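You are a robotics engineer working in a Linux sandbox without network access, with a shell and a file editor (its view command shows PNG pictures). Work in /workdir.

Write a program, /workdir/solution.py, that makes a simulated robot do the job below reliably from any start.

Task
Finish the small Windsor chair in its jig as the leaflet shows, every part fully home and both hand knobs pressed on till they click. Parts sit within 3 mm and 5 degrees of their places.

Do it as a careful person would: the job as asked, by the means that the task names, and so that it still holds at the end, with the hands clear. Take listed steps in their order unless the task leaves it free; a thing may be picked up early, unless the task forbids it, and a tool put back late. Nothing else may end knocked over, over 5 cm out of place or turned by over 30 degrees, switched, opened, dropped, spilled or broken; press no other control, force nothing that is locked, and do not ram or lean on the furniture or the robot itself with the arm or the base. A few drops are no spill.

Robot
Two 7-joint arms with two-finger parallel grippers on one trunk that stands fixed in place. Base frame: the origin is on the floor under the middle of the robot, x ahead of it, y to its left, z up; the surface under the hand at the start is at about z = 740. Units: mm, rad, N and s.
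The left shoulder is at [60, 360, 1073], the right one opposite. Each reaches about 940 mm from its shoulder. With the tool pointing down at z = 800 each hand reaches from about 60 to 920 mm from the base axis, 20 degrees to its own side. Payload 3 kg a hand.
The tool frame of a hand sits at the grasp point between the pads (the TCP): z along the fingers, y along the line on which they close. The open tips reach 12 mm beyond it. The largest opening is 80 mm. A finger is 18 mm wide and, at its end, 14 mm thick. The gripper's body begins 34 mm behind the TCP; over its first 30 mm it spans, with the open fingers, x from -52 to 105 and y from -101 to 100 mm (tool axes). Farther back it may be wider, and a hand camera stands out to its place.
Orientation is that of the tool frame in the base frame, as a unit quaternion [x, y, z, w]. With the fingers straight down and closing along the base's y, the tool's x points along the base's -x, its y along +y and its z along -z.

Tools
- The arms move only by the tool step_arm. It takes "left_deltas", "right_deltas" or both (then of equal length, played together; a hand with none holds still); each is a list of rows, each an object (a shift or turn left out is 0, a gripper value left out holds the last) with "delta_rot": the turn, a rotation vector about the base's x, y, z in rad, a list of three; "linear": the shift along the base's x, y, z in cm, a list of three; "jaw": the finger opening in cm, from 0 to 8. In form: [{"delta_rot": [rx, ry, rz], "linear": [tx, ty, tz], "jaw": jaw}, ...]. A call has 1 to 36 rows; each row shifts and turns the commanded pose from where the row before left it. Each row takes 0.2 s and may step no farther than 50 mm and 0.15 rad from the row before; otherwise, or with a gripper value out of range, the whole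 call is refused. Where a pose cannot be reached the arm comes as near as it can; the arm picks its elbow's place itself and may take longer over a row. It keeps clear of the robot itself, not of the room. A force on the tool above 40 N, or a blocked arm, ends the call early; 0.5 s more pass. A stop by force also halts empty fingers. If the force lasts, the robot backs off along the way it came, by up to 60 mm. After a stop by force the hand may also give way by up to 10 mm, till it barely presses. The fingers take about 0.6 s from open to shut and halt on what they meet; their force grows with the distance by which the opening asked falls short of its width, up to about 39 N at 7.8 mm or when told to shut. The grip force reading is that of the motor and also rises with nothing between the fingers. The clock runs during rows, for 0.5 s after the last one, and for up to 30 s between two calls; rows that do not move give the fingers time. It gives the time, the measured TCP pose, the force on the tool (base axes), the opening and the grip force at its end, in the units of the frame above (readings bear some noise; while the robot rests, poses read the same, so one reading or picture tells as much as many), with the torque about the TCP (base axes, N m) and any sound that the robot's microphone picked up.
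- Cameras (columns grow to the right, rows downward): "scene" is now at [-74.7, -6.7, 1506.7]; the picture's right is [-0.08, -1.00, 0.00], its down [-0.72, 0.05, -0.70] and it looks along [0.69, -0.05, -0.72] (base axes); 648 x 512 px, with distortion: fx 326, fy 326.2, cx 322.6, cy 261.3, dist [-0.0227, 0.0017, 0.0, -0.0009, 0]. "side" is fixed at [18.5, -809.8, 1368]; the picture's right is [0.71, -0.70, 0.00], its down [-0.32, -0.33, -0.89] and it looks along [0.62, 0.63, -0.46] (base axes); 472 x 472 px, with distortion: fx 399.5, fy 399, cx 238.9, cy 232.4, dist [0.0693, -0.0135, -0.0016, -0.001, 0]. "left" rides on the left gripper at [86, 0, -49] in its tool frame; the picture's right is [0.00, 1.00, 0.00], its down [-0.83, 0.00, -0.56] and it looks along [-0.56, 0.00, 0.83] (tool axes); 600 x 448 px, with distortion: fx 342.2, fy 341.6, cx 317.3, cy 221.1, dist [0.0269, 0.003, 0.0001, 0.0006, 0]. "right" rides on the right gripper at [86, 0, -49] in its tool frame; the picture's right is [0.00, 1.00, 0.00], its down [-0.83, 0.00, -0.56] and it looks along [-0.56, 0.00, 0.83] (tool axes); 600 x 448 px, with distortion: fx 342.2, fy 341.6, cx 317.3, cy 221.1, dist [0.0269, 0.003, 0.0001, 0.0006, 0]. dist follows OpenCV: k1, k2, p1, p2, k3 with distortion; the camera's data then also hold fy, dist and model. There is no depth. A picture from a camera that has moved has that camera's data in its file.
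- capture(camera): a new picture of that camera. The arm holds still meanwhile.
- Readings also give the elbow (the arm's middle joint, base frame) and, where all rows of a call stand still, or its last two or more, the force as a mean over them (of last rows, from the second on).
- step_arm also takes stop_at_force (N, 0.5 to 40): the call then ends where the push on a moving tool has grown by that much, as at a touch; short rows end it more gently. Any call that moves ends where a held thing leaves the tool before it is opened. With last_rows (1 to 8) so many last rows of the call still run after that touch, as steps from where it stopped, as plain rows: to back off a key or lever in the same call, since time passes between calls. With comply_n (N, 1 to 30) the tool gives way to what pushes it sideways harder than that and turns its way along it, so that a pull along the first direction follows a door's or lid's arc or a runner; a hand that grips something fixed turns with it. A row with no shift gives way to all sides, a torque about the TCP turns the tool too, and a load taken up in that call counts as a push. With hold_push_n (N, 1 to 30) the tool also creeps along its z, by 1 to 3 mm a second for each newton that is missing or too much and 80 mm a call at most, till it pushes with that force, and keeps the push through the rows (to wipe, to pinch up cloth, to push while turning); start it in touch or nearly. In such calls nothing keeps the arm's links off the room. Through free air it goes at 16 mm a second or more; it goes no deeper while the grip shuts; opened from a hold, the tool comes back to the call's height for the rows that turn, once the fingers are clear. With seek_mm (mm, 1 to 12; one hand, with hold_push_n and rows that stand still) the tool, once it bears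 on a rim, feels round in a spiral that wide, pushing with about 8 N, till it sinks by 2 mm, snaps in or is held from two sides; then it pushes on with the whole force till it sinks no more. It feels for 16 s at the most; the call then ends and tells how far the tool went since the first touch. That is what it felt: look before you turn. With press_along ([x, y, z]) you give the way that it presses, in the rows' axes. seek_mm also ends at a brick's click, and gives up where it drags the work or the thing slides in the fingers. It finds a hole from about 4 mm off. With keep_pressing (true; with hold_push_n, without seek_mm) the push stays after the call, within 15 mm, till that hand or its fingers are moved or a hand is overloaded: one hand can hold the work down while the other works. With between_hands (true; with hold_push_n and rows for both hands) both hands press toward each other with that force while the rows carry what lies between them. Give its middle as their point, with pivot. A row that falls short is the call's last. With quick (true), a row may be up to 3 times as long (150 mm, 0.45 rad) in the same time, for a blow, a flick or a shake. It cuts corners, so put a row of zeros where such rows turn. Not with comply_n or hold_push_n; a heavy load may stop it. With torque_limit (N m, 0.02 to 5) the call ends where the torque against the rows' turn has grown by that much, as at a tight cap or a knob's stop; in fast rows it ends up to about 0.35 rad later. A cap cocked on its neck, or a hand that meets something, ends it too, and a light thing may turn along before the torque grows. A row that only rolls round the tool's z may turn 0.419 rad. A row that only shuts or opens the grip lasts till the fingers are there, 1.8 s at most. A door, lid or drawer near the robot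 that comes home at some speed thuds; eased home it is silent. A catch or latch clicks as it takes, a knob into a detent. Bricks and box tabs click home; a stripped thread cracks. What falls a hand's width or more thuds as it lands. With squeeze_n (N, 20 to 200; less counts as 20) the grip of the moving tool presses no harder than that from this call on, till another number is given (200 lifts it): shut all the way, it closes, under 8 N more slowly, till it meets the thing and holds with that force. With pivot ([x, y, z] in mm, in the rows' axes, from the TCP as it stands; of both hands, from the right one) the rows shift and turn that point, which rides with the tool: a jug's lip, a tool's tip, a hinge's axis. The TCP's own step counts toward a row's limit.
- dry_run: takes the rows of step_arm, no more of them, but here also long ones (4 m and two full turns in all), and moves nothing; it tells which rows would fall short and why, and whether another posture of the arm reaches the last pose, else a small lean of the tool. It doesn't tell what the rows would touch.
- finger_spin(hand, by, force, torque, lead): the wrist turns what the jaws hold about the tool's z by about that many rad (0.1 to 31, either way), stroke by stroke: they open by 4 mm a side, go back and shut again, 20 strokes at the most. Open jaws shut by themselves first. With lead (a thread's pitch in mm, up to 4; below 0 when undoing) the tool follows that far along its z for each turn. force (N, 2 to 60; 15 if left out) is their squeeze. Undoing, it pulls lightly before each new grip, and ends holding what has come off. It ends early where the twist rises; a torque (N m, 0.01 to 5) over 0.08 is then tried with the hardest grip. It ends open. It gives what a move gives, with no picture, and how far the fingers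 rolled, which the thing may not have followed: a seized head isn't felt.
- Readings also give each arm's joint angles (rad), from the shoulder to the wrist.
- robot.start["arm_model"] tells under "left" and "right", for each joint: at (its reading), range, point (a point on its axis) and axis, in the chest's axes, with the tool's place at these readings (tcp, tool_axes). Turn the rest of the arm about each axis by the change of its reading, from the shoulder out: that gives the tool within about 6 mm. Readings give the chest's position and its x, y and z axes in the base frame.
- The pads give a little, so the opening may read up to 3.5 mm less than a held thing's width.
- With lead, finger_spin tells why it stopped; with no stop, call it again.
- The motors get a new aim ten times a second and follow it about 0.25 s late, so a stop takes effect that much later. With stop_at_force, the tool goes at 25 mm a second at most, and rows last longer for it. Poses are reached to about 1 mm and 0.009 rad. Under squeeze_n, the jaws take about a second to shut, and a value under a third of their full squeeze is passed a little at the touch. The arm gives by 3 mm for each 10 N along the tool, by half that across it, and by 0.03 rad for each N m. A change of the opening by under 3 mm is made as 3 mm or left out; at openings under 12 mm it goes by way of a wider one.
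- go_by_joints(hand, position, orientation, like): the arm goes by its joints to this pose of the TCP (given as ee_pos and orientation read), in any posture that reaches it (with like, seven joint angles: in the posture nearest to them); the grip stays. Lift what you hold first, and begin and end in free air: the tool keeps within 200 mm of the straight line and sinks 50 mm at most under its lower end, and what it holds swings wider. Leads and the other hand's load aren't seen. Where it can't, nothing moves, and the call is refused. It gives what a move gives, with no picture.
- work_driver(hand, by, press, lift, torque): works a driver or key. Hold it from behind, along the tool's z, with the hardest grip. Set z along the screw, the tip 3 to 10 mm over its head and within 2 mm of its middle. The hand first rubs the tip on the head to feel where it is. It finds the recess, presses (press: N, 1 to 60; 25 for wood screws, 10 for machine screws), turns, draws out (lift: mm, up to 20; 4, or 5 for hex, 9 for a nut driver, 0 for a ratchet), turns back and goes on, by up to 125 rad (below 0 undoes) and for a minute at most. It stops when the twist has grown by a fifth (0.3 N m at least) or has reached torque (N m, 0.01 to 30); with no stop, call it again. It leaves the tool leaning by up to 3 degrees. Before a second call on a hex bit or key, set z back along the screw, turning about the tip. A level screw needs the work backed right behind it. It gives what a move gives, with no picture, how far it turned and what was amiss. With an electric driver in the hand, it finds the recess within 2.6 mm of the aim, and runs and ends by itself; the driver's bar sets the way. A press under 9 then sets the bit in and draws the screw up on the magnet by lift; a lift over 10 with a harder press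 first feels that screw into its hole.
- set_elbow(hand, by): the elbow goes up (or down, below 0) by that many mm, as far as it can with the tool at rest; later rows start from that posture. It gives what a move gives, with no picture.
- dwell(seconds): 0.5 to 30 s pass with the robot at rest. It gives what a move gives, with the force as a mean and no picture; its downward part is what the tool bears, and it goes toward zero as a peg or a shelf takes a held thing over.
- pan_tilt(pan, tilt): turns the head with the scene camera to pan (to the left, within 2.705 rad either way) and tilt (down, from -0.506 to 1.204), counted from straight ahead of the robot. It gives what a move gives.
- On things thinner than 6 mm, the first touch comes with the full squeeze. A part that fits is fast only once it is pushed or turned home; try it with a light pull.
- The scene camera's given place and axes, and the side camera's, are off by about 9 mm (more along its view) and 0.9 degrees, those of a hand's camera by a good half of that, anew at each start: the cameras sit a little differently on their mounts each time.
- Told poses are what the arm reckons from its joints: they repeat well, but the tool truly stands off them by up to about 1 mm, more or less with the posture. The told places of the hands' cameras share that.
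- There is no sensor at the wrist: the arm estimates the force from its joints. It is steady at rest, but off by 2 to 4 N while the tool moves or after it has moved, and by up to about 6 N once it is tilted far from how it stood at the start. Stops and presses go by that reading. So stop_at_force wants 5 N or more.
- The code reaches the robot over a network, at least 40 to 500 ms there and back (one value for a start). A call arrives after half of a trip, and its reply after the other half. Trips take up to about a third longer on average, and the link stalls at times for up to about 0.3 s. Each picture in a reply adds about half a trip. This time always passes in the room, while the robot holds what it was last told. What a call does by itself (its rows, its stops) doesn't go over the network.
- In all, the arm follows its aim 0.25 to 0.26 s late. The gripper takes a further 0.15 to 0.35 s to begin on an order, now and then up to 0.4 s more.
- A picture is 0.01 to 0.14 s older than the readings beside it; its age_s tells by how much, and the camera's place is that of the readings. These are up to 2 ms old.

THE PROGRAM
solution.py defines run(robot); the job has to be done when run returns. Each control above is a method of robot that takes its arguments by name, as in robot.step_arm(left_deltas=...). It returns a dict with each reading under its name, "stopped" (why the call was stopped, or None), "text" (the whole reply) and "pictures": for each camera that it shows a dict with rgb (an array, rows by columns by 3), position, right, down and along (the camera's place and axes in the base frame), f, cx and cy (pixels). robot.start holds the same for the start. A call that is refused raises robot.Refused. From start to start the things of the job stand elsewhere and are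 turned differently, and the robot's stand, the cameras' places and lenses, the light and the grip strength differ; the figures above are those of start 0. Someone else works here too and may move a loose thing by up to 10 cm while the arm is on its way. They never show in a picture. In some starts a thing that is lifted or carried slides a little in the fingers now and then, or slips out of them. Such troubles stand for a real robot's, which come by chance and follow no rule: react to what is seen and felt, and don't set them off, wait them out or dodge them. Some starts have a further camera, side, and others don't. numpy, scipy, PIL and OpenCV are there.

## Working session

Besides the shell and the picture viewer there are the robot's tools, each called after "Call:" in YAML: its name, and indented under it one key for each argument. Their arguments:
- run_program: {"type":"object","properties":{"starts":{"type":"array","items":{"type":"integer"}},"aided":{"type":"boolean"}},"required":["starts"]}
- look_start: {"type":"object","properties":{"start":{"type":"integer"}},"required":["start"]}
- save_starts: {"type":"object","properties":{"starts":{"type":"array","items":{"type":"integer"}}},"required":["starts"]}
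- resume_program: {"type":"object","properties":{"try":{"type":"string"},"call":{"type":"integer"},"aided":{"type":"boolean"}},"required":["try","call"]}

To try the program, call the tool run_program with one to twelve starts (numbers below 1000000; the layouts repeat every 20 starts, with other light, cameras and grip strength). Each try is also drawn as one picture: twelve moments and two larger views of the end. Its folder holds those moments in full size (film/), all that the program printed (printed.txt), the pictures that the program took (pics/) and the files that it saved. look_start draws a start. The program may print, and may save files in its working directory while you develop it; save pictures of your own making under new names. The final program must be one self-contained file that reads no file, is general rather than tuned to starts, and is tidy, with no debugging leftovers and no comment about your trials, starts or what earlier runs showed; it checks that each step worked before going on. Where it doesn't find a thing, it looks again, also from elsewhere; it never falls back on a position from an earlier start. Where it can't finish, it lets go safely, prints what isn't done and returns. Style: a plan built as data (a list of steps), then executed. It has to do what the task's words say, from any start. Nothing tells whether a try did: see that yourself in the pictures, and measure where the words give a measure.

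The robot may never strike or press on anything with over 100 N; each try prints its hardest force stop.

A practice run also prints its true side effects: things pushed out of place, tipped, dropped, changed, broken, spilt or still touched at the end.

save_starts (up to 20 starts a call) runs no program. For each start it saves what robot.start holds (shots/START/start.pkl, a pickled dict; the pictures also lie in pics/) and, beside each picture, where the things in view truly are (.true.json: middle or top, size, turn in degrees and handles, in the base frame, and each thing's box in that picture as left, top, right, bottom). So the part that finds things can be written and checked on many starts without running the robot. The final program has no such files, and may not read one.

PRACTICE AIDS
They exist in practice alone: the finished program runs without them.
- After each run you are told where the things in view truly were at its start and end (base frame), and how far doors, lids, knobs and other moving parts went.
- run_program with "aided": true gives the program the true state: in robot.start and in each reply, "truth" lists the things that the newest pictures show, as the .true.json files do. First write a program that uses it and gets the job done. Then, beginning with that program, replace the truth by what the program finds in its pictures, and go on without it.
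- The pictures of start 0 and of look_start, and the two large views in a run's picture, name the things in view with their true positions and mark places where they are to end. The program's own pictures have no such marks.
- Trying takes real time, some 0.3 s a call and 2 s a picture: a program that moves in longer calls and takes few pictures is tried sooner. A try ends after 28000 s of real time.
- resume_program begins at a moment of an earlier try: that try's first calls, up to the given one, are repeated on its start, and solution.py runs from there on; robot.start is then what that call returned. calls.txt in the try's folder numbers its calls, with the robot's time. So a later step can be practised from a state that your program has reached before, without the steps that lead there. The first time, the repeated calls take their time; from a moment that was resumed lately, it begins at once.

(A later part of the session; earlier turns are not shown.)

```bash
cd /workdir && ls && wc -l src/*.py && ls runs | tail -20 && cat mk.sh && cat x6.py && cat x8.py && cat final_run.py && cat final.py
```

```text
ba0.pkl
ba0.py
base.py
chairs.pkl
dev.py
drops.py
ed.py
feas.py
final.py
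final_run.py
hook.py
last.sh
m1.py
m2.py
m3.py
m4.py
m5.py
mk.sh
mont.py
pics
plan_all.py
res.sh
runs
shots
solution.py
src
src_017
src_019
src_022
src_024
src_026
src_old
start0
stats.py
t.py
t1.py
tab.sh
tr.py
v
vis.py
x1.py
x2.py
x3.py
x4.py
x5.py
x6.py
x7.py
x8.py
xr.py
xs.py
   185 src/a_geom.py
   195 src/b_kit.py
   232 src/c_vision.py
   314 src/d_arm.py
    28 src/e_cal.py
   226 src/f_plan.py
   375 src/g_shop.py
   453 src/h_job.py
    66 src/z_dbg.py
  2074 total
026_start222
026_start223
026_start224
026_start225
026_start226
026_start227
026_start228
026_start229
027_start230
027_start231
027_start232
027_start233
027_start234
027_start235
027_start236
027_start237
027_start238
027_start239
027_start245
027_start247
#!/bin/bash
cat /workdir/src/[a-y]_*.py /workdir/src/z_dbg.py $1 > /workdir/solution.py
import traceback
def run(robot):
    shop=DBG['shop']=Joiner(robot); step=None
    try:
        shop.survey(); save_state(shop,0)
        for k,step in enumerate(PLAN):
            shop.do(step); save_state(shop,k+1)
        print('DONE')
    except Exception as e:
        print('TROUBLE',step and step.name,e); note('TROUBLE',traceback.format_exc()[-900:]); save_state(shop,99)
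    shop.withdraw()
import traceback
_play=Hand.play; DROP=dict(on=False,rng=None,left=0)
def play(self,rows,**o):
    if self.load and DROP['on'] and not o and len(rows)>2:
        k=DROP['left']; DROP['left']-=len(rows)
        if k<len(rows)-1:
            DROP['on']=False; rows=[dict(r) for r in rows[:k+3]]; rows[k]['jaw']=(self.opening+12)/10
            self.call('step_arm',**{self.side+'_deltas':rows+[{'jaw':0}]}); note('DROPPED',self.load.thing.kind.name,self.pose.p)
            return _play(self,[{}])
    return _play(self,rows,**o)
Hand.play=play
def doom(robot):
    if DROP['rng'] is None: DROP['rng']=np.random.default_rng(int(abs(robot.start['pictures']['scene']['rgb'].astype(int).sum())))
    DROP['on']=True; DROP['left']=int(DROP['rng'].integers(2,24))

def run(robot):
    shop=DBG['shop']=Joiner(robot)
    shop.survey(); save_state(shop,0); doom(robot); DROP['on']=False; rng=DROP['rng']
    doomed={int(rng.integers(a,b)) for a,b in [(0,4),(4,9),(9,13),(13,15),(15,16),(16,18),(18,19)]}
    for k,step in enumerate(PLAN):
        if not shop.loose(step.kind): continue
        if k in doomed: doom(robot)
        try:
            shop.do(step); save_state(shop,k+1)
            if k in doomed: print('OK','(no drop)'*DROP['on'])
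            DROP['on']=False
        except Exception as e:
            print('FAIL',step.name,e); note('TROUBLE',traceback.format_exc()[-500:]); save_state(shop,99)
            DROP['on']=False; shop.withdraw()
            shop.things=[t for t in shop.things if not (t.lost and not t.home)]
            for t in shop.things:
                if t.fallen and not t.home: t.kind=None
            if step.kind is RAIL: break
    shop.withdraw()


def run(robot):
    joiner, left = Joiner(robot), list(PLAN)
    try:
        joiner.survey()
        while left:
            joiner.do(left[0])
            left.pop(0)
    except Exception as reason:
        print(f"Stopped: {reason}")
    joiner.withdraw()
    print("Not done: " + ", ".join(step.name for step in left) if left else "The chair is finished.")
import glob,re
out=[]
for l in (''.join(open(f).read() for f in sorted(glob.glob('/workdir/src/[a-y]_*.py')))+open('/workdir/final_run.py').read()).split('\n'):
    if l.endswith('#D'): continue
    if '#R ' in l: l=l[l.index('#R ')+3:]
    out.append(l.rstrip())
s='\n'.join(out); open('/workdir/solution.py','w').write(s); compile(s,'solution.py','exec')
print(len(out),'lines; longest',max(map(len,out)))
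import ast,collections
T=ast.parse(s); use=collections.Counter(re.findall(r'[A-Za-z_]\w*',s))
print('once:',[n for n in {getattr(n,'name',None) or getattr(n,'id',None) for n in ast.walk(T) if isinstance(n,(ast.FunctionDef,ast.ClassDef,ast.alias)) or isinstance(n,ast.Name) and isinstance(n.ctx,ast.Store)} if use[n]==1])
print('dbg:',[w for w in ('note','st','ps','keep','case','counted','short','DBG','pickle','save_state') if re.search(r'\b'+w+r'\(',s)])
```

```bash
cd /workdir && cat src/a_geom.py src/b_kit.py
```

```text
"""Finishes the small Windsor chair in its jig, in the order that the leaflet shows."""
import copy
import heapq
from contextlib import suppress
from dataclasses import dataclass, replace
from functools import cache, cached_property, partial
from itertools import islice, product

import cv2
import numpy as np
from scipy import fft, ndimage
from scipy.optimize import least_squares
from scipy.spatial import Delaunay, cKDTree
from scipy.spatial.transform import Rotation

X, Y, Z = np.eye(3)


# ---------------------------------------------------------------- poses

def unit(v):
    v = np.asarray(v, float)
    return v / np.maximum(np.linalg.norm(v, axis=-1, keepdims=True), 1e-12)


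def turn(rotvec):
    return Rotation.from_rotvec(rotvec).as_matrix()


def about(axis, degrees):
    return turn(np.asarray(axis, float) * np.radians(degrees))


def either_way(*amounts):
    return [0] + [sign * amount for amount in amounts for sign in (1, -1)]


def wrap(degrees):
    return (degrees + 180) % 360 - 180


def bearing(v):
    return float(np.degrees(np.arctan2(v[1], v[0])))


def angle_between(a, b):
    return float(np.degrees(np.arccos(np.clip(unit(a) @ unit(b), -1, 1))))


def swing(a, b):
    """The smallest turn that takes direction a to direction b."""
    axis = np.cross(a, b)
    return about(unit(axis) if np.linalg.norm(axis) > 1e-9 else X, angle_between(a, b))


class Pose:
    """A place p (mm) and axes R; pose(points) maps points out of that frame."""

    def __init__(self, p=(0, 0, 0), R=np.eye(3)):
        self.p, self.R = np.array(p, float), np.array(R, float)

    def __call__(self, points):
        return np.asarray(points, float) @ self.R.T + self.p

    def __mul__(self, other):
        return Pose(self(other.p), self.R @ other.R)

    def inverse(self):
        return Pose(-self.p @ self.R, self.R.T)

    def local(self, points):
        return (np.asarray(points, float) - self.p) @ self.R

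    def shifted(self, by):
        return Pose(self.p + by, self.R)

    def nudged(self, d):
        return Pose(self.p + d[:3], turn(d[3:]) @ self.R)

    def to(self, other):
        """Shift and rotation vector that lead to the other pose."""
        return np.r_[other.p - self.p, Rotation.from_matrix(other.R @ self.R.T).as_rotvec()]

    def near(self, other, mm):
        """Whether the other pose is within so many mm, a turn counting as at 200 mm from its axis."""
        return np.linalg.norm(self.to(other) * (1, 1, 1, 200, 200, 200)) < mm

    @property
    def yaw(self):
        return bearing(self.R[:, 0])

    @property
    def lean(self):
        return angle_between(self.R[:, 2], Z)


def level(x, y, z, yaw=0.0):
    return Pose((x, y, z), about(Z, yaw))


def unrolled(pose):
    """The pose of a part that lies on its side, without any roll about its length."""
    across = unit(np.cross(Z, pose.R[:, 2]))
    return Pose(pose.p, np.c_[np.cross(across, pose.R[:, 2]), across, pose.R[:, 2]])


def hand_axes(azimuth, tilt=0.0):
    """Fingers down, then tipped toward the azimuth by tilt; the camera trails behind."""
    return about(Z, azimuth) @ about(Y, -tilt) @ np.diag([-1.0, 1.0, -1.0])


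# ---------------------------------------------------------------- shapes

class Solid:
    """A closed surface of stacked rings: bottom to top, each counter-clockwise."""

    def __init__(self, rings):
        v = self.rings = np.asarray(rings, float)
        beside = np.roll(v, -1, 1)
        self.quads = np.stack([v[:-1], beside[:-1], beside[1:], v[1:]], 2)
        self.normals = unit(np.cross(beside[1:] - v[:-1], v[1:] - beside[:-1]))
        self.middles = self.quads.mean(2)

    def contour(self, eye):
        """Ends of the edges between faces turned to and from the eye, with the face in front on their left."""
        front = ((eye - self.middles) * self.normals).sum(-1) > 0
        beside = np.roll(front, -1, 1)
        above = np.vstack([front[1:], front[-1:]])
        q = self.quads
        pairs = [q[front & ~beside][:, [1, 2]], q[~front & beside][:, [2, 1]],
                 q[front & ~above][:, [2, 3]], q[~front & above][:, [3, 2]]]
        return np.concatenate(pairs), q[front]

    def cloud(self, spacing=6.0):
        """Points spread over the surface."""
        points = []
        for a, b, c, d in self.quads.reshape(-1, 4, 3):
            nu = int(max(np.linalg.norm(b - a), np.linalg.norm(c - d)) / spacing) + 2
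            nv = int(max(np.linalg.norm(d - a), np.linalg.norm(c - b)) / spacing) + 2
            points.append(np.linspace(np.linspace(a, b, nu), np.linspace(d, c, nu), nv).reshape(-1, 3))
        points = np.concatenate(points)
        return points[np.unique(np.round(points / (0.6 * spacing)), axis=0, return_index=True)[1]]


def heading(degrees):
    a = np.radians(degrees)
    return np.stack([np.cos(a), np.sin(a), np.zeros_like(a)], -1)


def lathe(profile, at=(0, 0, 0), sides=24):
    """A turned part from (height, radius) pairs."""
    profile = [(profile[0][0], 0)] + list(profile) + [(profile[-1][0], 0)]
    ring = heading(np.arange(sides) * 360 / sides)
    return Solid([ring * r + h * Z + at for h, r in profile])


def rod(foot, top, radius):
    ring = radius * heading(np.arange(0.0, 360, 30))
    return Solid([0 * ring + foot, ring + foot, ring + top, 0 * ring + top])


def slab(profile, at=(0, 0, 0)):
    """A four-sided part from (height, half size in x, half size in y)."""
    profile = [(profile[0][0], 0, 0)] + list(profile) + [(profile[-1][0], 0, 0)]
    corners = np.array([[1, -1, 0], [1, 1, 0], [-1, 1, 0], [-1, -1, 0]])
    return Solid([corners * (a, b, 0) + h * Z + at for h, a, b in profile])


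def box(x, y, z):
    """A block that spans these ranges."""
    return slab([(h, (x[1] - x[0]) / 2, (y[1] - y[0]) / 2) for h in z], (np.mean(x), np.mean(y), 0))


def bow(span, arms, profile):
    """A rail bent round the seat's back, with straight arms and round ends, from (height, half width) pairs."""
    angles = np.linspace(-span, span, int(span / 2.5) + 1)
    line = list(BOW_CENTRE + BOW_RADIUS * heading(angles))
    if arms:
        line = [line[0] - arms * X] + line + [line[-1] - arms * X]
        angles = np.r_[-span, angles, span]
    cap = np.array([45, 90, 135])
    line = np.array(line + line[-1:] * 3 + line[::-1] + line[:1] * 3)
    out = heading(np.r_[angles, span + cap, angles[::-1] + 180, 180 - span + cap])
    profile = [(profile[0][0], 0)] + list(profile) + [(profile[-1][0], 0)]
    return Solid([line + out * w + h * Z for h, w in profile])


# ---------------------------------------------------------------- the kit
# The seat's frame lies in its top, midway between the legs; x points to the back of the chair.

BOW_CENTRE, BOW_RADIUS = np.array([16.0, 0, 0]), 88.0
BENCH = -135.0
LEG_ENDS = np.array([[42, -36, 0], [42, 36, 0], [-42, -52, 0], [-42, 52, 0]], float)
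FEET = np.array([[97, -76, -125], [97, 76, -125], [-72, -95, -125], [-72, 95, -125]], float)
LONG_HOLES = BOW_CENTRE + BOW_RADIUS * heading(np.array([-40.0, -20, 0, 20, 40]))
SHORT_HOLES = BOW_CENTRE + BOW_RADIUS * heading(np.array([-63.0, 63, -86, 86]))
POST_HOLES = np.array([[-20, -88, 0], [-20, 88, 0]], float)

PALE, CHERRY, WALNUT, LEG_END = (1.3, 0, -1), (1.5, -0.5, -1), (1, -0.7, -0.6), (0.3, -1, 0)
WHITE, DARK = (1, 1, 1), (-1, -0.5, 0)


@dataclass(eq=False)
class Shape:
    """Solids in the thing's own frame, and the mix of red, green and blue that is stronger on it than around it."""
    solids: list
    tint: tuple = PALE
    spacing: float = 6.0

    @cached_property
    def points(self):
        return np.concatenate([s.cloud(self.spacing) for s in self.solids])

    @property
    def length(self):
        return self.points[:, 2].max()

    @cached_property
    def plain(self):
        """The same shape, to be seen against any background."""
        return replace(self, tint=None)

    def stencil(self, ring, height):
        """One level outline of each solid, for a thing that stands at this height."""
        return [(s.rings[ring] + height * Z, self.tint) for s in self.solids]

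    @cached_property
    def lying(self):
        """The pose in which a slender thing rests on its side."""
        poses = [Pose(R=about(Y, tilt)) for tilt in np.arange(85, 95, 0.25)]
        poses = [pose.shifted(-np.array([self.length / 2, 0, pose(self.points)[:, 2].min()])) for pose in poses]
        return min(poses, key=lambda pose: pose(self.points)[:, 2].mean())

    def side_stencil(self, height):
        """The outline of such a thing when it lies at this height."""
        rings = self.solids[0].rings
        flank = rings[np.arange(len(rings)), rings[..., 1].argmax(1)]
        outline = self.lying(np.vstack([flank * (1, -1, 1), flank[::-1]]))
        return [(outline * (1, 1, 0) + (height + outline[:, 2].mean()) * Z, self.tint)]


def seat_outline():
    half = list(BOW_CENTRE + 105 * heading(np.arange(0.0, 81, 10)))
    half += [(-53, 111, 0), (-69, 106, 0), (-79, 91, 0), (-84, 45, 0)]
    half = np.array(half, float)
    return np.vstack([half, half[:0:-1] * (1, -1, 1)])


SEAT = Shape([Solid([seat_outline() * s + h * Z for h, s in [(-24, 0), (-24, 1), (0, 1), (0, 0)]])])
DISCS = Shape([lathe([(-0.01, 9.5), (0, 9.5)], at, 48) for at in LEG_ENDS], LEG_END)
JIG = Shape([box((-97, 125), (-122, 122), (BENCH, BENCH + 10))]
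            + [rod(foot, end + 0.2 * (foot - end), 12) for foot, end in zip(FEET, LEG_ENDS)], spacing=10)
RACK = Shape([box((-75, 75), (-109, 109), (0, 19))], WALNUT, 9)
BLOCK = Shape([box((-17.5, 17.5), (-85, 85), (0, 15))])
REST = Shape([box((-6, 6), (-105, 105), (0, 5)), box((6, 134), (-6, 6), (0, 5)), box((84, 134), (-6, 6), (5, 11.5))]
             + [box((-6, 6), y, (5, 11.5)) for y in ((-105, -68), (68, 105))], WALNUT)
LEAFLET = Shape([Solid([box((x, 150), (-225, 225), (h, h)).rings[k]
                        for k, x, h in [(0, 0, 0), (1, 0, 0), (2, 90, 275), (3, 90, 275)]])], WHITE, 16)
OTHER_KIT = Shape([box((-80, 80), (-62, 62), (0, 20)), box((-62, 62), (-42, 42), (20, 190))], WALNUT, 12)
UNEXPLORED = Shape([box((-200, 190), (-500, 450), (50, 60)), box((190, 300), (-500, 300), (125, 135))], spacing=20)


@dataclass(eq=False)
class Hold:
    """A way to grip a part: the tool's pose in the part's frame, the width there, and how much worse it is than the best."""
    tool: Pose
    width: float
    cost: float
    skew: float = 0.0       # by how many degrees the shutting fingers first turn a part that lies askew between them
    slanted: bool = False   # whether the hand comes along its fingers instead of straight down

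    @property
    def span(self):
        """How much room the part needs between the open fingers."""
        return 18 * np.tan(np.radians(abs(self.skew))) + self.width / np.cos(np.radians(self.skew))

    def way_up(self, pose):
        """The way by which the hand leaves a part in this pose, for each mm of height."""
        along = pose.R @ self.tool.R[:, 2]
        return along / along[2] if self.slanted else Z

    def squared(self, pose, share=1.0):
        """The pose of a part once the fingers have turned it, by that share of the skew."""
        pivot = level(*pose(self.tool.p))
        return pivot * level(0, 0, 0, share * self.skew) * pivot.inverse() * pose

    def fits(self, opening):
        return min(0.5 * self.width, 9) < opening < self.span + 2.5


def holds(point, width, tilts, azimuths=(0,), cost=0.0, **options):
    return [Hold(Pose(point, hand_axes(a, t)), width, cost + (t / 45) ** 2, **options) for a in azimuths for t in tilts]


def bow_holds(angle, height, width, tilts, cost):
    point = BOW_CENTRE + BOW_RADIUS * heading(float(angle)) + height * Z
    return holds(point, width, tilts, (angle - 90, angle + 90), cost)


def side_hold(shape, along, azimuth, tilt, cost, ahead=0, **options):
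    """A hold on a part that lies on its side, so far ahead of the fingers' middle, with their tips just down to the bench."""
    axes, points = hand_axes(azimuth, tilt), shape.lying(shape.points)
    middle = shape.lying(along * Z) * X - ahead * heading(float(azimuth))
    tool = Pose(middle + (np.abs(axes[2]) @ (9, 0, 12) + 0.3) * Z, axes)
    between = np.abs((points - middle) @ heading(float(azimuth))) < 9
    return Hold(shape.lying.inverse() * tool, 2 * np.abs(tool.local(points[between])[:, 1]).max(), cost, **options)


@dataclass(eq=False)
class Kind:
    """A kind of part and how to handle it."""
    name: str
    shape: Shape
    holds: list
    spins: tuple            # turns about its z that leave it the same
    stroke: int             # how far it travels from first meeting the chair till it is home
    push: float             # the force that takes it there
    tints: tuple            # how it stands out from the bench, and from pale wood
    hover: float = 26.0     # how high over the chair it is lined up
    stands: bool = False    # whether it can rest upright on the bench
    side: float = None      # where along its z it is gripped, if it can rest on its side

    def __post_init__(self):
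        self.guises = [replace(self.shape, tint=tint) for tint in self.tints]
        if self.side:
            self.holds += [side_hold(self.shape, self.side, 0, tilt, cost) for tilt, cost in [(-45, 3), (-35, 3.5)]]

    @cached_property
    def rescues(self):
        """Holds for getting a part that lies on its side out into the open."""
        length = self.shape.length
        if length < 40:
            ways = [(length / 2, azimuth, ahead, 0, abs(wrap(2 * azimuth)) / 90 + ahead / 5)
                    for azimuth in range(0, 360, 15) for ahead in (0, 8)]
        else:
            ways = [(along, azimuth, 0, skew, (skew / 25) ** 2 + abs(along - length / 2) / 80) for azimuth in (0, 180)
                    for along in np.linspace(10, length - 8, 1 + round(length / 30)) for skew in either_way(15, 30, 45, 60)]
        return [side_hold(self.shape, along, azimuth, tilt, 1 + cost + (tilt / 45) ** 2 + slanted, ahead, skew=skew, slanted=slanted)
                for along, azimuth, ahead, skew, cost in ways for tilt, slanted in RESCUE_TILTS if tilt > -30 or not skew]

    @property
    def entered(self):
        """A part that stands less proud than this is surely in its hole."""
        return self.stroke - 6


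ROUND, LEANS, BOTH_WAYS = tuple(range(0, 360, 10)), (-15, 0, 10, 20, 30, 40, 50, 60), (-30, -15, 0, 15, 30)
RESCUE_TILTS = [(tilt, False) for tilt in (-45, -25, -12, 0, 12, 25)] + [(25, True)]
SPINDLE_BODY = [(0, 3.1), (1.2, 3.95), (18, 3.95), (38, 6.1), (52, 5.9), (74, 5.2), (74, 3.55)]
POST_BODY = [(0, 4), (1.2, 4.9), (20, 4.9), (20, 6), (22.5, 7.9), (26.5, 6.4), (33, 9), (42.5, 9.1), (59, 6),
             (66, 8.7), (74, 8.7), (74, 4.4), (92, 4.4), (95, 2.6)]

WEDGE = Kind("wedge", Shape([slab([(0, 0.9, 7), (29, 2.5, 7)])], DARK),
             holds(29 * Z, 14, (0,)) + holds(30 * Z, 14, (-20, -10, 10, 20), cost=0.3) + holds(31 * Z, 14, (-30, 30), cost=0.6),
             (0, 180), 12, 15, (WALNUT, DARK), hover=14, side=26)
LONG = Kind("long spindle", Shape([lathe(SPINDLE_BODY + [(172, 3.55), (178, 1.2)])]),
            holds(158 * Z, 7.2, LEANS), ROUND, 18, 15, (PALE, WHITE), side=158)
SHORT = Kind("short spindle", Shape([lathe(SPINDLE_BODY + [(80, 3.5), (85.5, 1.2)])]),
             holds(62 * Z, 12, LEANS), ROUND, 18, 15, (PALE, WHITE), side=62)
POST = Kind("arm post", Shape([lathe(POST_BODY)], CHERRY), holds(68 * Z, 17.2, LEANS), ROUND, 18, 15, (CHERRY, DARK), side=71)
RAIL = Kind("arm rail", Shape([bow(90, 46, [(0, 9.5), (1, 10.5), (11, 10.5), (12, 9.5)])]),
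            [hold for height, cost in [(7, 0), (11, 0.3), (14.5, 0.8)] for side in (-1, 1)
             for hold in holds((0, 88 * side, height), 21, BOTH_WAYS, (0, 180), cost + 0.2)
             + bow_holds(75 * side, height, 21, BOTH_WAYS, cost)]
            + [hold for height in (7, 13.5) for angle in either_way(25, 50)
               for hold in bow_holds(angle, height, 21, (0,), 0.5 + abs(angle) / 100)],
            (0,), 103, 15, (PALE, WHITE), stands=True)
KNOB = Kind("hand knob", Shape([lathe([(0, 9.1), (2, 10.5), (10.8, 10.5), (12.5, 9.55), (15, 8), (16.9, 4)])], WALNUT),
            holds(14 * Z, 21, (0,)) + holds(15.5 * Z, 21, (-15, 15), cost=1) + holds((-3, 0, 16), 21, (21, 26), cost=1.5)
            + holds((-4, 0, 17), 21, (30,), cost=2.5) + holds((-4, 0, 16), 21, (26,), cost=3.5, slanted=True),
            ROUND, 9, 18, (WALNUT, DARK), hover=16, stands=True, side=16.5)
CREST = Kind("crest rail", Shape([bow(53.8, 0, [(0, 8), (1, 9), (28.5, 9), (30, 7.5)])]),
             [hold for angle in either_way(12, 24, 36)
              for hold in bow_holds(angle, 18, 18, BOTH_WAYS, (angle / 15) ** 2)],
             (0,), 15, 18, (PALE, WHITE), stands=True)

IN_RACK = ([(LONG, level(55, y, 6)) for y in (-90, -45, 0, 45, 90)]
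           + [(SHORT, level(0, y, 6)) for y in (-67.5, -22.5, 22.5, 67.5)]
           + [(POST, level(-55, y, 6)) for y in (-45, 45)])
IN_BLOCK = [(WEDGE, level(0, y, 5)) for y in (-60, -20, 20, 60)]
```

```bash
cd /workdir && cat src/c_vision.py src/e_cal.py src/z_dbg.py
```

```text
# ---------------------------------------------------------------- pictures

FAR = 1e6


class View:
    """A picture with its camera. base is the robot's frame; mount corrects the camera's told place."""

    def __init__(self, picture, base=Pose(), mount=Pose()):
        self.rgb = picture["rgb"].astype(np.float32)
        u, _, vt = np.linalg.svd(np.array([picture["right"], picture["down"], picture["along"]], float).T)
        self.told = Pose(picture["position"], u @ vt)
        self.pose = base * self.told * mount
        self.focal = np.array([picture["f"], picture.get("fy", picture["f"])], float)
        self.centre = np.array([picture["cx"], picture["cy"]], float)
        self.dist = np.array(picture.get("dist", np.zeros(5)), float)
        self.depth = np.full(self.rgb.shape[:2], FAR, np.float32)

    def project(self, points, pose=None):
        q = (pose or self.pose).local(points)
        x, y = np.moveaxis(np.clip(q[..., :2] / np.maximum(q[..., 2:], 1e-3), -3, 3), -1, 0)
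        r2 = np.minimum(x * x + y * y, 3)
        k1, k2, p1, p2, k3 = self.dist
        gain = 1 + r2 * (k1 + r2 * (k2 + r2 * k3))
        return self.centre + self.focal * np.stack([x * gain + 2 * p1 * x * y + p2 * (r2 + 2 * x * x),
                                                    y * gain + 2 * p2 * x * y + p1 * (r2 + 2 * y * y)], -1)

    def sample(self, image, pixels, smooth=cv2.INTER_LINEAR):
        pixels = np.asarray(pixels, np.float32)
        return cv2.remap(image, pixels[..., 0], pixels[..., 1], smooth, borderMode=cv2.BORDER_REPLICATE)

    def shows(self, points):
        """Which points lie in the picture with nothing known in front of them."""
        pixels, depth = self.project(points), self.pose.local(points)[..., 2]
        height, width = self.depth.shape
        inside = ((pixels > 3) & (pixels < (width - 4, height - 4))).all(-1) & (depth > 20)
        u, v = np.moveaxis(np.where(inside[..., None], pixels, 0).round().astype(int), -1, 0)
        return inside & (depth < self.depth[v, u])

    def behind(self, things, rim=2, ahead=0.0):
        """This view without what lies behind the given (shape, pose) pairs, or up to so far ahead of them."""
        faces = np.concatenate([pose(s.contour(pose.local(self.pose.p))[1])
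                                for shape, pose in things for s in shape.solids] + [np.zeros((0, 4, 3))])
        corners = self.pose.local(faces)
        order = [k for k in np.argsort(-corners[..., 2].mean(1)) if corners[k, :, 2].min() > 5]
        index = np.full(self.depth.shape, -1, np.int32)
        for k, face in zip(order, self.project(faces[order]).round().astype(np.int32)):
            cv2.fillConvexPoly(index, face, int(k))
        v, u = np.nonzero(index >= 0)
        rays = (np.c_[u, v] - self.centre) / self.focal
        rays = np.c_[rays / (1 + self.dist[0] * (rays ** 2).sum(1, keepdims=True)), np.ones(len(u))]
        normals, k = np.cross(corners[:, 2] - corners[:, 0], corners[:, 3] - corners[:, 1]), index[v, u]
        reach = (normals * corners[:, 0]).sum(1)[k] / np.minimum((normals[k] * rays).sum(1), -1e-9)
        depth = np.full_like(self.depth, FAR)
        depth[v, u] = np.clip(reach, corners[..., 2].min(1)[k], corners[..., 2].max(1)[k]) - ahead
        view = copy.copy(self)
        view.depth = np.minimum(self.depth, cv2.erode(depth, np.ones((2 * rim + 1,) * 2, np.uint8)))
        return view

    def less(self, backdrop):
        """What has changed since an earlier picture from the same place."""
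        gain = np.median((self.rgb + 1) / (backdrop.rgb + 1), axis=(0, 1))
        view = copy.copy(self)
        view.rgb = 50 * np.tanh(np.abs(self.rgb - gain * backdrop.rgb) / 40)
        return view

    def outline(self, shape, pose, spacing=2.0):
        """Points on the thing's silhouette (in its own frame) and the outward directions there (in the picture)."""
        contours = [s.contour(pose.local(self.pose.p)) for s in shape.solids]
        edges, faces = (np.concatenate(c) for c in zip(*contours))
        ends = self.project(pose(edges))
        along = ends[:, 1] - ends[:, 0]
        reached = np.r_[0, np.cumsum(np.linalg.norm(along, axis=1))]
        marks = np.interp(np.arange(spacing / 2, reached[-1], max(spacing, reached[-1] / 600)),
                          reached, np.arange(len(reached)))
        index, share = marks.astype(int), (marks % 1)[:, None]
        points = edges[index, 0] * (1 - share) + edges[index, 1] * share
        normals = unit(along[index]) @ np.array([[0, 1], [-1, 0]])
        pixels = self.project(pose(points))
        keep = self.shows(pose(points))
        if keep.any():
            corner = pixels[keep].min(0) - 4
            mask = np.zeros((3 * (pixels[keep].max(0) + 4 - corner)).astype(int)[::-1], np.uint8)
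            for face in (3 * (self.project(pose(faces)) - corner)).round().astype(np.int32):
                cv2.fillConvexPoly(mask, face, 1)
            u, v = (3 * (pixels[keep] + 1.2 * normals[keep] - corner)).round().astype(int).T
            keep[keep] = mask[v, u] == 0
        return points[keep], normals[keep]

    def edges(self, shape, pose, reach):
        """Seeks the thing's edge across its silhouette: points, directions, pixels found and their weights."""
        points, normals = self.outline(shape, pose)
        if len(points) == 0:
            return points, normals, normals, np.zeros(0)
        pixels = self.project(pose(points))
        steps = np.arange(-reach - 2, reach + 2.01, 0.25)
        across = pixels[:, None] + steps[:, None] * normals[:, None]
        aside = normals[:, None] @ np.array([[0, 0.8], [-0.8, 0]])
        colours = sum(self.sample(self.rgb, across + k * aside, cv2.INTER_CUBIC) for k in (-1, 0, 1)) / 3
        fall = -4 * ndimage.gaussian_filter1d(colours, 2.5, axis=1, order=1, mode="nearest")
        strength = np.linalg.norm(fall, axis=2) if reach < 1.6 or shape.tint is None else fall @ unit(shape.tint)
        peaks = (strength >= np.roll(strength, 1, 1)) & (strength > np.roll(strength, -1, 1))
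        score = np.where(peaks & (np.abs(steps) <= reach), strength, 0) * np.exp(-0.5 * (steps / reach) ** 2)
        rows, best = np.arange(len(points)), score.argmax(1)
        weight = np.where(score[rows, best] > 0, np.clip((strength[rows, best] - 1.5) / 5, 0, 1), 0)
        # The lens blurs light, not pixel values, so the edge lies where the light falls off fastest.
        steepness = np.linalg.norm(fall * np.abs(colours) ** 1.2, axis=2)
        best = np.clip(np.where(np.abs(steps - steps[best, None]) < 0.8, steepness, -1).argmax(1), 1, len(steps) - 2)
        a, b, c = (steepness[rows, best + k] for k in (-1, 0, 1))
        offset = steps[best] + 0.125 * np.clip((c - a) / np.maximum(2 * b - a - c, 1e-6), -1, 1)
        return points, normals, pixels + offset[:, None] * normals, weight


FLAT = (30, 30, 0.01, 1e-5, 1e-5, 0.5)
FREE = (30, 30, 30, 0.5, 0.5, 0.5)


def misfit(view, pose, edges):
    points, normals, found, weight = edges
    return ((view.project(pose(points)) - found) * normals).sum(1) * np.sqrt(weight)


def fit(shape, pose, views, freedom=FLAT, reach=6.0, frame=None):
    """Moves a shape onto its edges in the views. Gives its pose and the share of its silhouette that is confirmed.

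    freedom says how far it may be off: mm along, then rad about, the axes of the frame."""
    frame = frame or Pose(pose.p)
    inside, d = frame.inverse() * pose, np.zeros(6)

    def moved(q):
        return frame * Pose().nudged(q * freedom) * inside

    for r in [r for r in (reach, reach * 0.7, reach * 0.45) if r > 2] + [2, 2, 1.5, 1.2]:
        found = [(v, v.edges(shape, moved(d), r)) for v in views]
        if sum(e[3].sum() for _, e in found) < 5:
            return pose, 0.0

        def errors(q):
            at = moved(q)
            return np.concatenate([misfit(v, at, e) for v, e in found])

        jacobian = np.stack([errors(d + 1e-4 * k) for k in np.eye(6)], 1) / 1e-4 - errors(d)[:, None] / 1e-4
        for _ in range(4):
            e0 = errors(d)
            weighted = jacobian.T / (1 + (e0 / (0.25 * r)) ** 2) / r ** 2
            d = d - np.linalg.solve(weighted @ jacobian + np.eye(6), weighted @ e0 + d)
    return moved(d), support(shape, moved(d), views)


def likeliest(shape, guesses, views):
    """Of (penalty, pose) guesses that differ little from the first, the pose whose silhouette lies best on edges."""
    penalties, poses = zip(*guesses)
    scores = -len(views) * np.array(penalties, float)
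    for view in views:
        points, normals = view.outline(shape, poses[0])
        if len(points) > 5:
            blur = max(0.8, 0.6 * view.focal[0] / np.linalg.norm(poses[0](points) - view.pose.p, axis=1).mean())
            pixels = view.project(np.array([pose(points) for pose in poses]))
            fall = sum(normals[:, k, None] * view.sample(ndimage.gaussian_filter(view.rgb, (blur, blur, 0), order), pixels)
                       for k, order in enumerate([(0, 1, 0), (1, 0, 0)]))
            strength = blur * np.linalg.norm(fall, axis=2)
            scores += (strength / (strength + 5)).sum(1) / max(len(points), 30)
    return poses[scores.argmax()]


def support(shape, pose, views):
    """The share of a thing's silhouette that lies on edges in the views."""
    hits = []
    for view in views:
        points, normals, found, weight = view.edges(shape, pose, 1.5)
        hits.append(weight * (np.abs(((view.project(pose(points)) - found) * normals).sum(1)) < 0.9))
    hits = np.concatenate(hits)
    return float(hits.sum() / max(len(hits), 15))


def search(stencil, views, area, yaws, cell=2.5, count=1, earlier=()):
    """Where a thing's level outlines best match the views: a list of (score, pose), the best first.

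    stencil holds (polygon, tint) pairs, area is (x from, x to, y from, y to); what the earlier views show doesn't count."""
    xs, ys = np.arange(area[0], area[1], cell), np.arange(area[2], area[3], cell)
    layers = {}
    for polygon, tint in stencil:
        closed = np.vstack([polygon, polygon[:1]]) if len(polygon) > 2 else np.asarray(polygon, float)
        reached = np.r_[0, np.cumsum(np.linalg.norm(np.diff(closed, axis=0), axis=1))]
        marks = np.interp(np.linspace(0, reached[-1], int(reached[-1] / 1.5) + 1, endpoint=False),
                          reached, np.arange(len(reached)))
        index = marks.astype(int)
        along = closed[index + 1] - closed[index]
        layers.setdefault((round(float(closed[0, 2]), 1), tint), []).append(
            np.hstack([closed[index] + along * (marks % 1)[:, None], np.cross(unit(along), Z)]))
    layers = {key: np.concatenate(value) for key, value in layers.items()}
    radius = int(max(np.linalg.norm(v[:, :2], axis=1).max() for v in layers.values()) / cell) + 2
    size = [cv2.getOptimalDFTSize(len(a) + 2 * radius) for a in (ys, xs)]
    grid = np.stack(np.meshgrid(area[0] + cell * (np.arange(size[1]) - radius),
                                area[2] + cell * (np.arange(size[0]) - radius)), -1)
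    fields = {key: fft.rfft2(slopes(views, grid, *key) - slopes(earlier, grid, *key)) for key in layers}
    total = sum(len(v) for v in layers.values())
    best, best_yaw = np.full((len(ys), len(xs)), -1.0), np.zeros((len(ys), len(xs)))
    for yaw in yaws:
        spectrum = 0
        for key, marks in layers.items():
            column, row, _ = (np.round(marks[:, :3] @ about(Z, yaw).T / cell).astype(int) + radius).T
            kernel = np.zeros((2, *size), np.float32)
            for k, weights in enumerate((marks[:, 3:] @ about(Z, yaw).T).T[:2]):
                np.add.at(kernel[k], (row, column), weights / total)
            spectrum = spectrum + (fields[key] * np.conj(fft.rfft2(kernel))).sum(0)
        score = fft.irfft2(spectrum, size)[:len(ys), :len(xs)]
        best_yaw[score > best] = yaw
        best = np.maximum(best, score)
    found = []
    for _ in range(count):
        row, column = np.unravel_index(best.argmax(), best.shape)
        found.append((float(best[row, column]), level(xs[column], ys[row], 0, best_yaw[row, column])))
        best[np.hypot(xs - xs[column], ys[:, None] - ys[row]) < 15] = -1
    return found


def slopes(views, grid, height, tint):
    """The direction in which a tint falls off, over a level grid, as a mean of the views that show each place."""
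    points = np.dstack([grid, np.full(grid.shape[:2], height)])
    total, seen = 0, 0
    for view in views:
        pixels = view.project(points)
        image = cv2.GaussianBlur(np.sqrt(view.rgb) @ np.float32(unit(tint)), (0, 0), 0.7)
        flat = cv2.GaussianBlur(view.sample(image, pixels), (0, 0), 0.7)
        fall = -np.array(np.gradient(flat)[::-1])
        shown = view.shows(points)
        total = total + shown * fall / (np.hypot(*fall) + 0.12)
        seen = seen + shown
    return np.float32(total / np.maximum(seen, np.clip(len(views), 1, 1.5)))


def calibrate(views):
    """From several pictures of the four leg ends: how the camera sits on its mount, and where the robot stands."""
    scale = np.array([5, 5, 10, 0.01, 0.01, 0.01, 20, 20, 20, 0.001, 0.001, 0.1])
    found = []
    for view in views:
        _, guess = search(DISCS.stencil(2, 0), [view], (-45, 45, -45, 45), np.arange(-10, 11, 2), 1.5)[0]
        seat, _ = fit(DISCS, guess, [view], (10, 10, 15, 0.02, 0.02, 0.05), 8)
        seat, share = fit(DISCS, seat, [view], FREE, 3)
        if share > 0.6:
            found.append((view, view.project(seat(LEG_ENDS))))
    if len(found) < 5:
        raise Trouble("the leg ends on the seat can't be made out")
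    guess = found[0][0].told * found[0][0].pose.inverse()

    def solution(q):
        return Pose().nudged(q[:6] * scale[:6]), guess.nudged(q[6:] * scale[6:])

    def errors(q):
        mount, seat = solution(q)
        return np.concatenate([(v.project(seat(LEG_ENDS), v.told * mount) - seen).ravel() / 0.5
                               for v, seen in found] + [q])
    solved = least_squares(errors, np.zeros(12), loss="soft_l1")
    if np.median(np.abs(solved.fun)) > 1.5:
        raise Trouble("the pictures of the seat don't agree")
    mount, seat = solution(solved.x)
    return mount, seat.inverse()


import pickle, time, os
np.set_printoptions(suppress=True, linewidth=200, precision=2)
DBG = dict(calls=0, t=0.0, pics=0, log=None, quiet=False)
def ps(p): return '%s yaw %.1f lean %s' % (np.round(p.p, 1), p.yaw, np.round(np.degrees(p.R[:2, 2]), 1))
def note(*a):
    line = '[%d %.0fs cpu%.0f] ' % (DBG['calls'], DBG['t'], time.process_time()) + ' '.join(('%.2f' % x) if isinstance(x, float) else str(x) for x in a)
    if DBG['log'] == 'print': print(line); return
    with open('log.txt', 'a') as f: f.write(line.replace('np.float64', '') + '\n')
def counted(h, control, r):
    DBG['calls'] += 1; DBG['t'] = r.get('t', DBG['t'])
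    if control == 'capture': return
    if control in ('dry_run', 'set_elbow'): return
    extra = [l for l in r['text'].split('\n') if l.strip() and not l.startswith(('t:', 'left_', 'right_', 'chest', 'head', 'left joints', 'right joints', 'truth'))]
    if extra or r.get('stopped'): note('  !', h.side, control, h.pose.p, 'F', h.force, 'open', h.opening, str(extra).replace('the force on the tool changed by as much as was asked; the commanded pose now lies on the row\'s line, as far along as the tool got','FORCE')[:330])
def short(h, path, r):
    if 'fall short' not in r['text']: return
    import re
    k = int(re.search(r'row (\d+)', r['text']).group(1)); o = DBG['shop'].other(h)
    room = Room(h, [(o.shape, o.pose)] + o.posture.balls)
    note('  dry', h.side, r['text'][r['text'].index('('):][:70], 'of', len(path) - 1, 'gap', round(room.gap(path[k], h.opening)), round(room.gap(path[k - 1], h.opening)), 'strain', float(h.strain(path[k])), path[k].p, h.reading('joint angles'))
def st(h, tag=''): note(tag, h.side, h.pose.p, 'F', h.force, 'T', h.reading('wrist_torque'), 'open', h.opening)
def pk(p): return (p.p, p.R)
def keep(v, h, tag=''):
    d = dict(v.__dict__, rgb=cv2.imencode('.png', v.rgb.astype(np.uint8))[1], pose=pk(v.pose), told=pk(v.told), depth=cv2.imencode('.png', np.minimum(v.depth, 65000).astype(np.uint16))[1], hand=pk(h.pose), opening=h.opening, side=h.side)
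    v.tag = 'p%03d' % DBG['calls']
    pickle.dump(d, open(v.tag + '.pkl', 'wb')); return v
def case(what, thing, hand, expected, views, backdrop, pose):
    pickle.dump(dict(what=what, kind=sname(thing), tool=pk(hand.pose), expected=pk(expected), pose=pk(pose), backdrop=backdrop.tag if len(views) > 2 else None,
                     views=[(v.tag, pk(v.pose), cv2.imencode('.png', np.minimum(v.depth, 65000).astype(np.uint16))[1]) for v in views[:2]]), open('case%03d.pkl' % DBG['calls'], 'wb'))
def truth(h, name):
    return [(np.round(h.base(t['centre']), 1).tolist(), t['yaw'], t['tilt']) for t in h.readings.get('truth', []) if name in t['name']]
SHAPES = dict(SEAT=SEAT, JIG=JIG, RACK=RACK, BLOCK=BLOCK, REST=REST, LEAFLET=LEAFLET, OTHER_KIT=OTHER_KIT, UNEXPLORED=UNEXPLORED)
KINDS = dict(WEDGE=WEDGE, LONG=LONG, SHORT=SHORT, POST=POST, RAIL=RAIL, KNOB=KNOB, CREST=CREST)
SHAPES.update({k: v.shape for k, v in KINDS.items()})
def sname(t): return [k for k, v in SHAPES.items() if v.solids is t.shape.solids][0]
def save_state(shop, tag=None):
    s = dict(calls=DBG['calls'], tag=tag, readings={k: v for k, v in shop.hands[0].readings.items() if k not in ('pictures', 'arm_model')}, hands=[(pk(h.base), pk(h.mount)) for h in shop.hands],
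             things=[(sname(t), pk(t.pose), shop.things.index(t.holder) if t.holder in shop.things else None, t.home) for t in shop.things], measured=[t.measured for t in shop.things], flags=[(t.lost, t.fallen, t.upturned) for t in shop.things], top=shop.top and shop.top.points[np.unique(shop.top.convex_hull)], worker=[getattr(shop, 'worker', None) is h for h in shop.hands])
    pickle.dump(s, open('state%03d.pkl' % DBG['calls'], 'wb')); note('STATE', tag)
def load_state(shop, f):
    s = pickle.load(open(f, 'rb')); DBG['calls'] = s['calls']
    rd = shop.hands[0].readings; rd.setdefault('arm_model', pickle.load(open('/workdir/shots/0/start.pkl', 'rb'))['arm_model'])
    for k, v in s['readings'].items(): rd.setdefault(k, v)
    for h, (b, m) in zip(shop.hands, s['hands']): h.base, h.mount = Pose(*b), Pose(*m)
    shop.things = [Thing(SHAPES[n], Pose(*p), KINDS.get(n), home=home) for n, p, _, home in s['things']]
    for t, (_, _, k, _) in zip(shop.things, s['things']): t.holder = None if k is None else shop.things[k]
    for t in shop.things:
        if t.holder: t.slot = min([sl for k, sl in IN_RACK + IN_BLOCK if k is t.kind], key=lambda sl: np.linalg.norm((t.holder.pose * sl).p - t.pose.p))
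    for t, m in zip(shop.things, s.get('measured', [])): t.measured = m
    for t, m in zip(shop.things, s.get('flags', [])): t.lost, t.fallen, t.upturned = m
    shop.top = Delaunay(s['top']) if s.get('top') is not None else Delaunay(np.concatenate([p(sh.points)[::5, :2] for sh, p in shop.standing()]))
    import glob
    d = os.path.dirname(f); z = [g for g in sorted(glob.glob(d + '/state*.pkl')) if pickle.load(open(g, 'rb'))['tag'] == 0]
    if z and getattr(shop, 'want_earlier', True):
        s0 = pickle.load(open(z[0], 'rb')); P = [g for g in sorted(glob.glob(d + '/p???.pkl')) if int(g[-7:-4]) <= s0['calls']]
        shop.earlier = [lv(g).behind([(SHAPES[n], Pose(*p)) for n, p, _, _ in s0['things']]) for g in P[9:13] + P[22:]]
    for h, w in zip(shop.hands, s.get('worker', [0, 1])):
        if w: shop.worker = h
    return s
def lv(f):
    d=pickle.load(open(f,'rb')); v=View.__new__(View); v.__dict__.update(d); v.rgb=(cv2.imdecode(v.rgb,-1) if v.rgb.ndim<3 else v.rgb).astype(np.float32); v.pose=Pose(*d['pose']); v.told=Pose(*d['told'])
    if 'hidden' in d: v.depth=np.where(d['hidden']>0,50,FAR).astype(np.float32)
    else: v.depth=cv2.imdecode(v.depth,-1).astype(np.float32); v.hand=Pose(*v.hand)
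    return v
```

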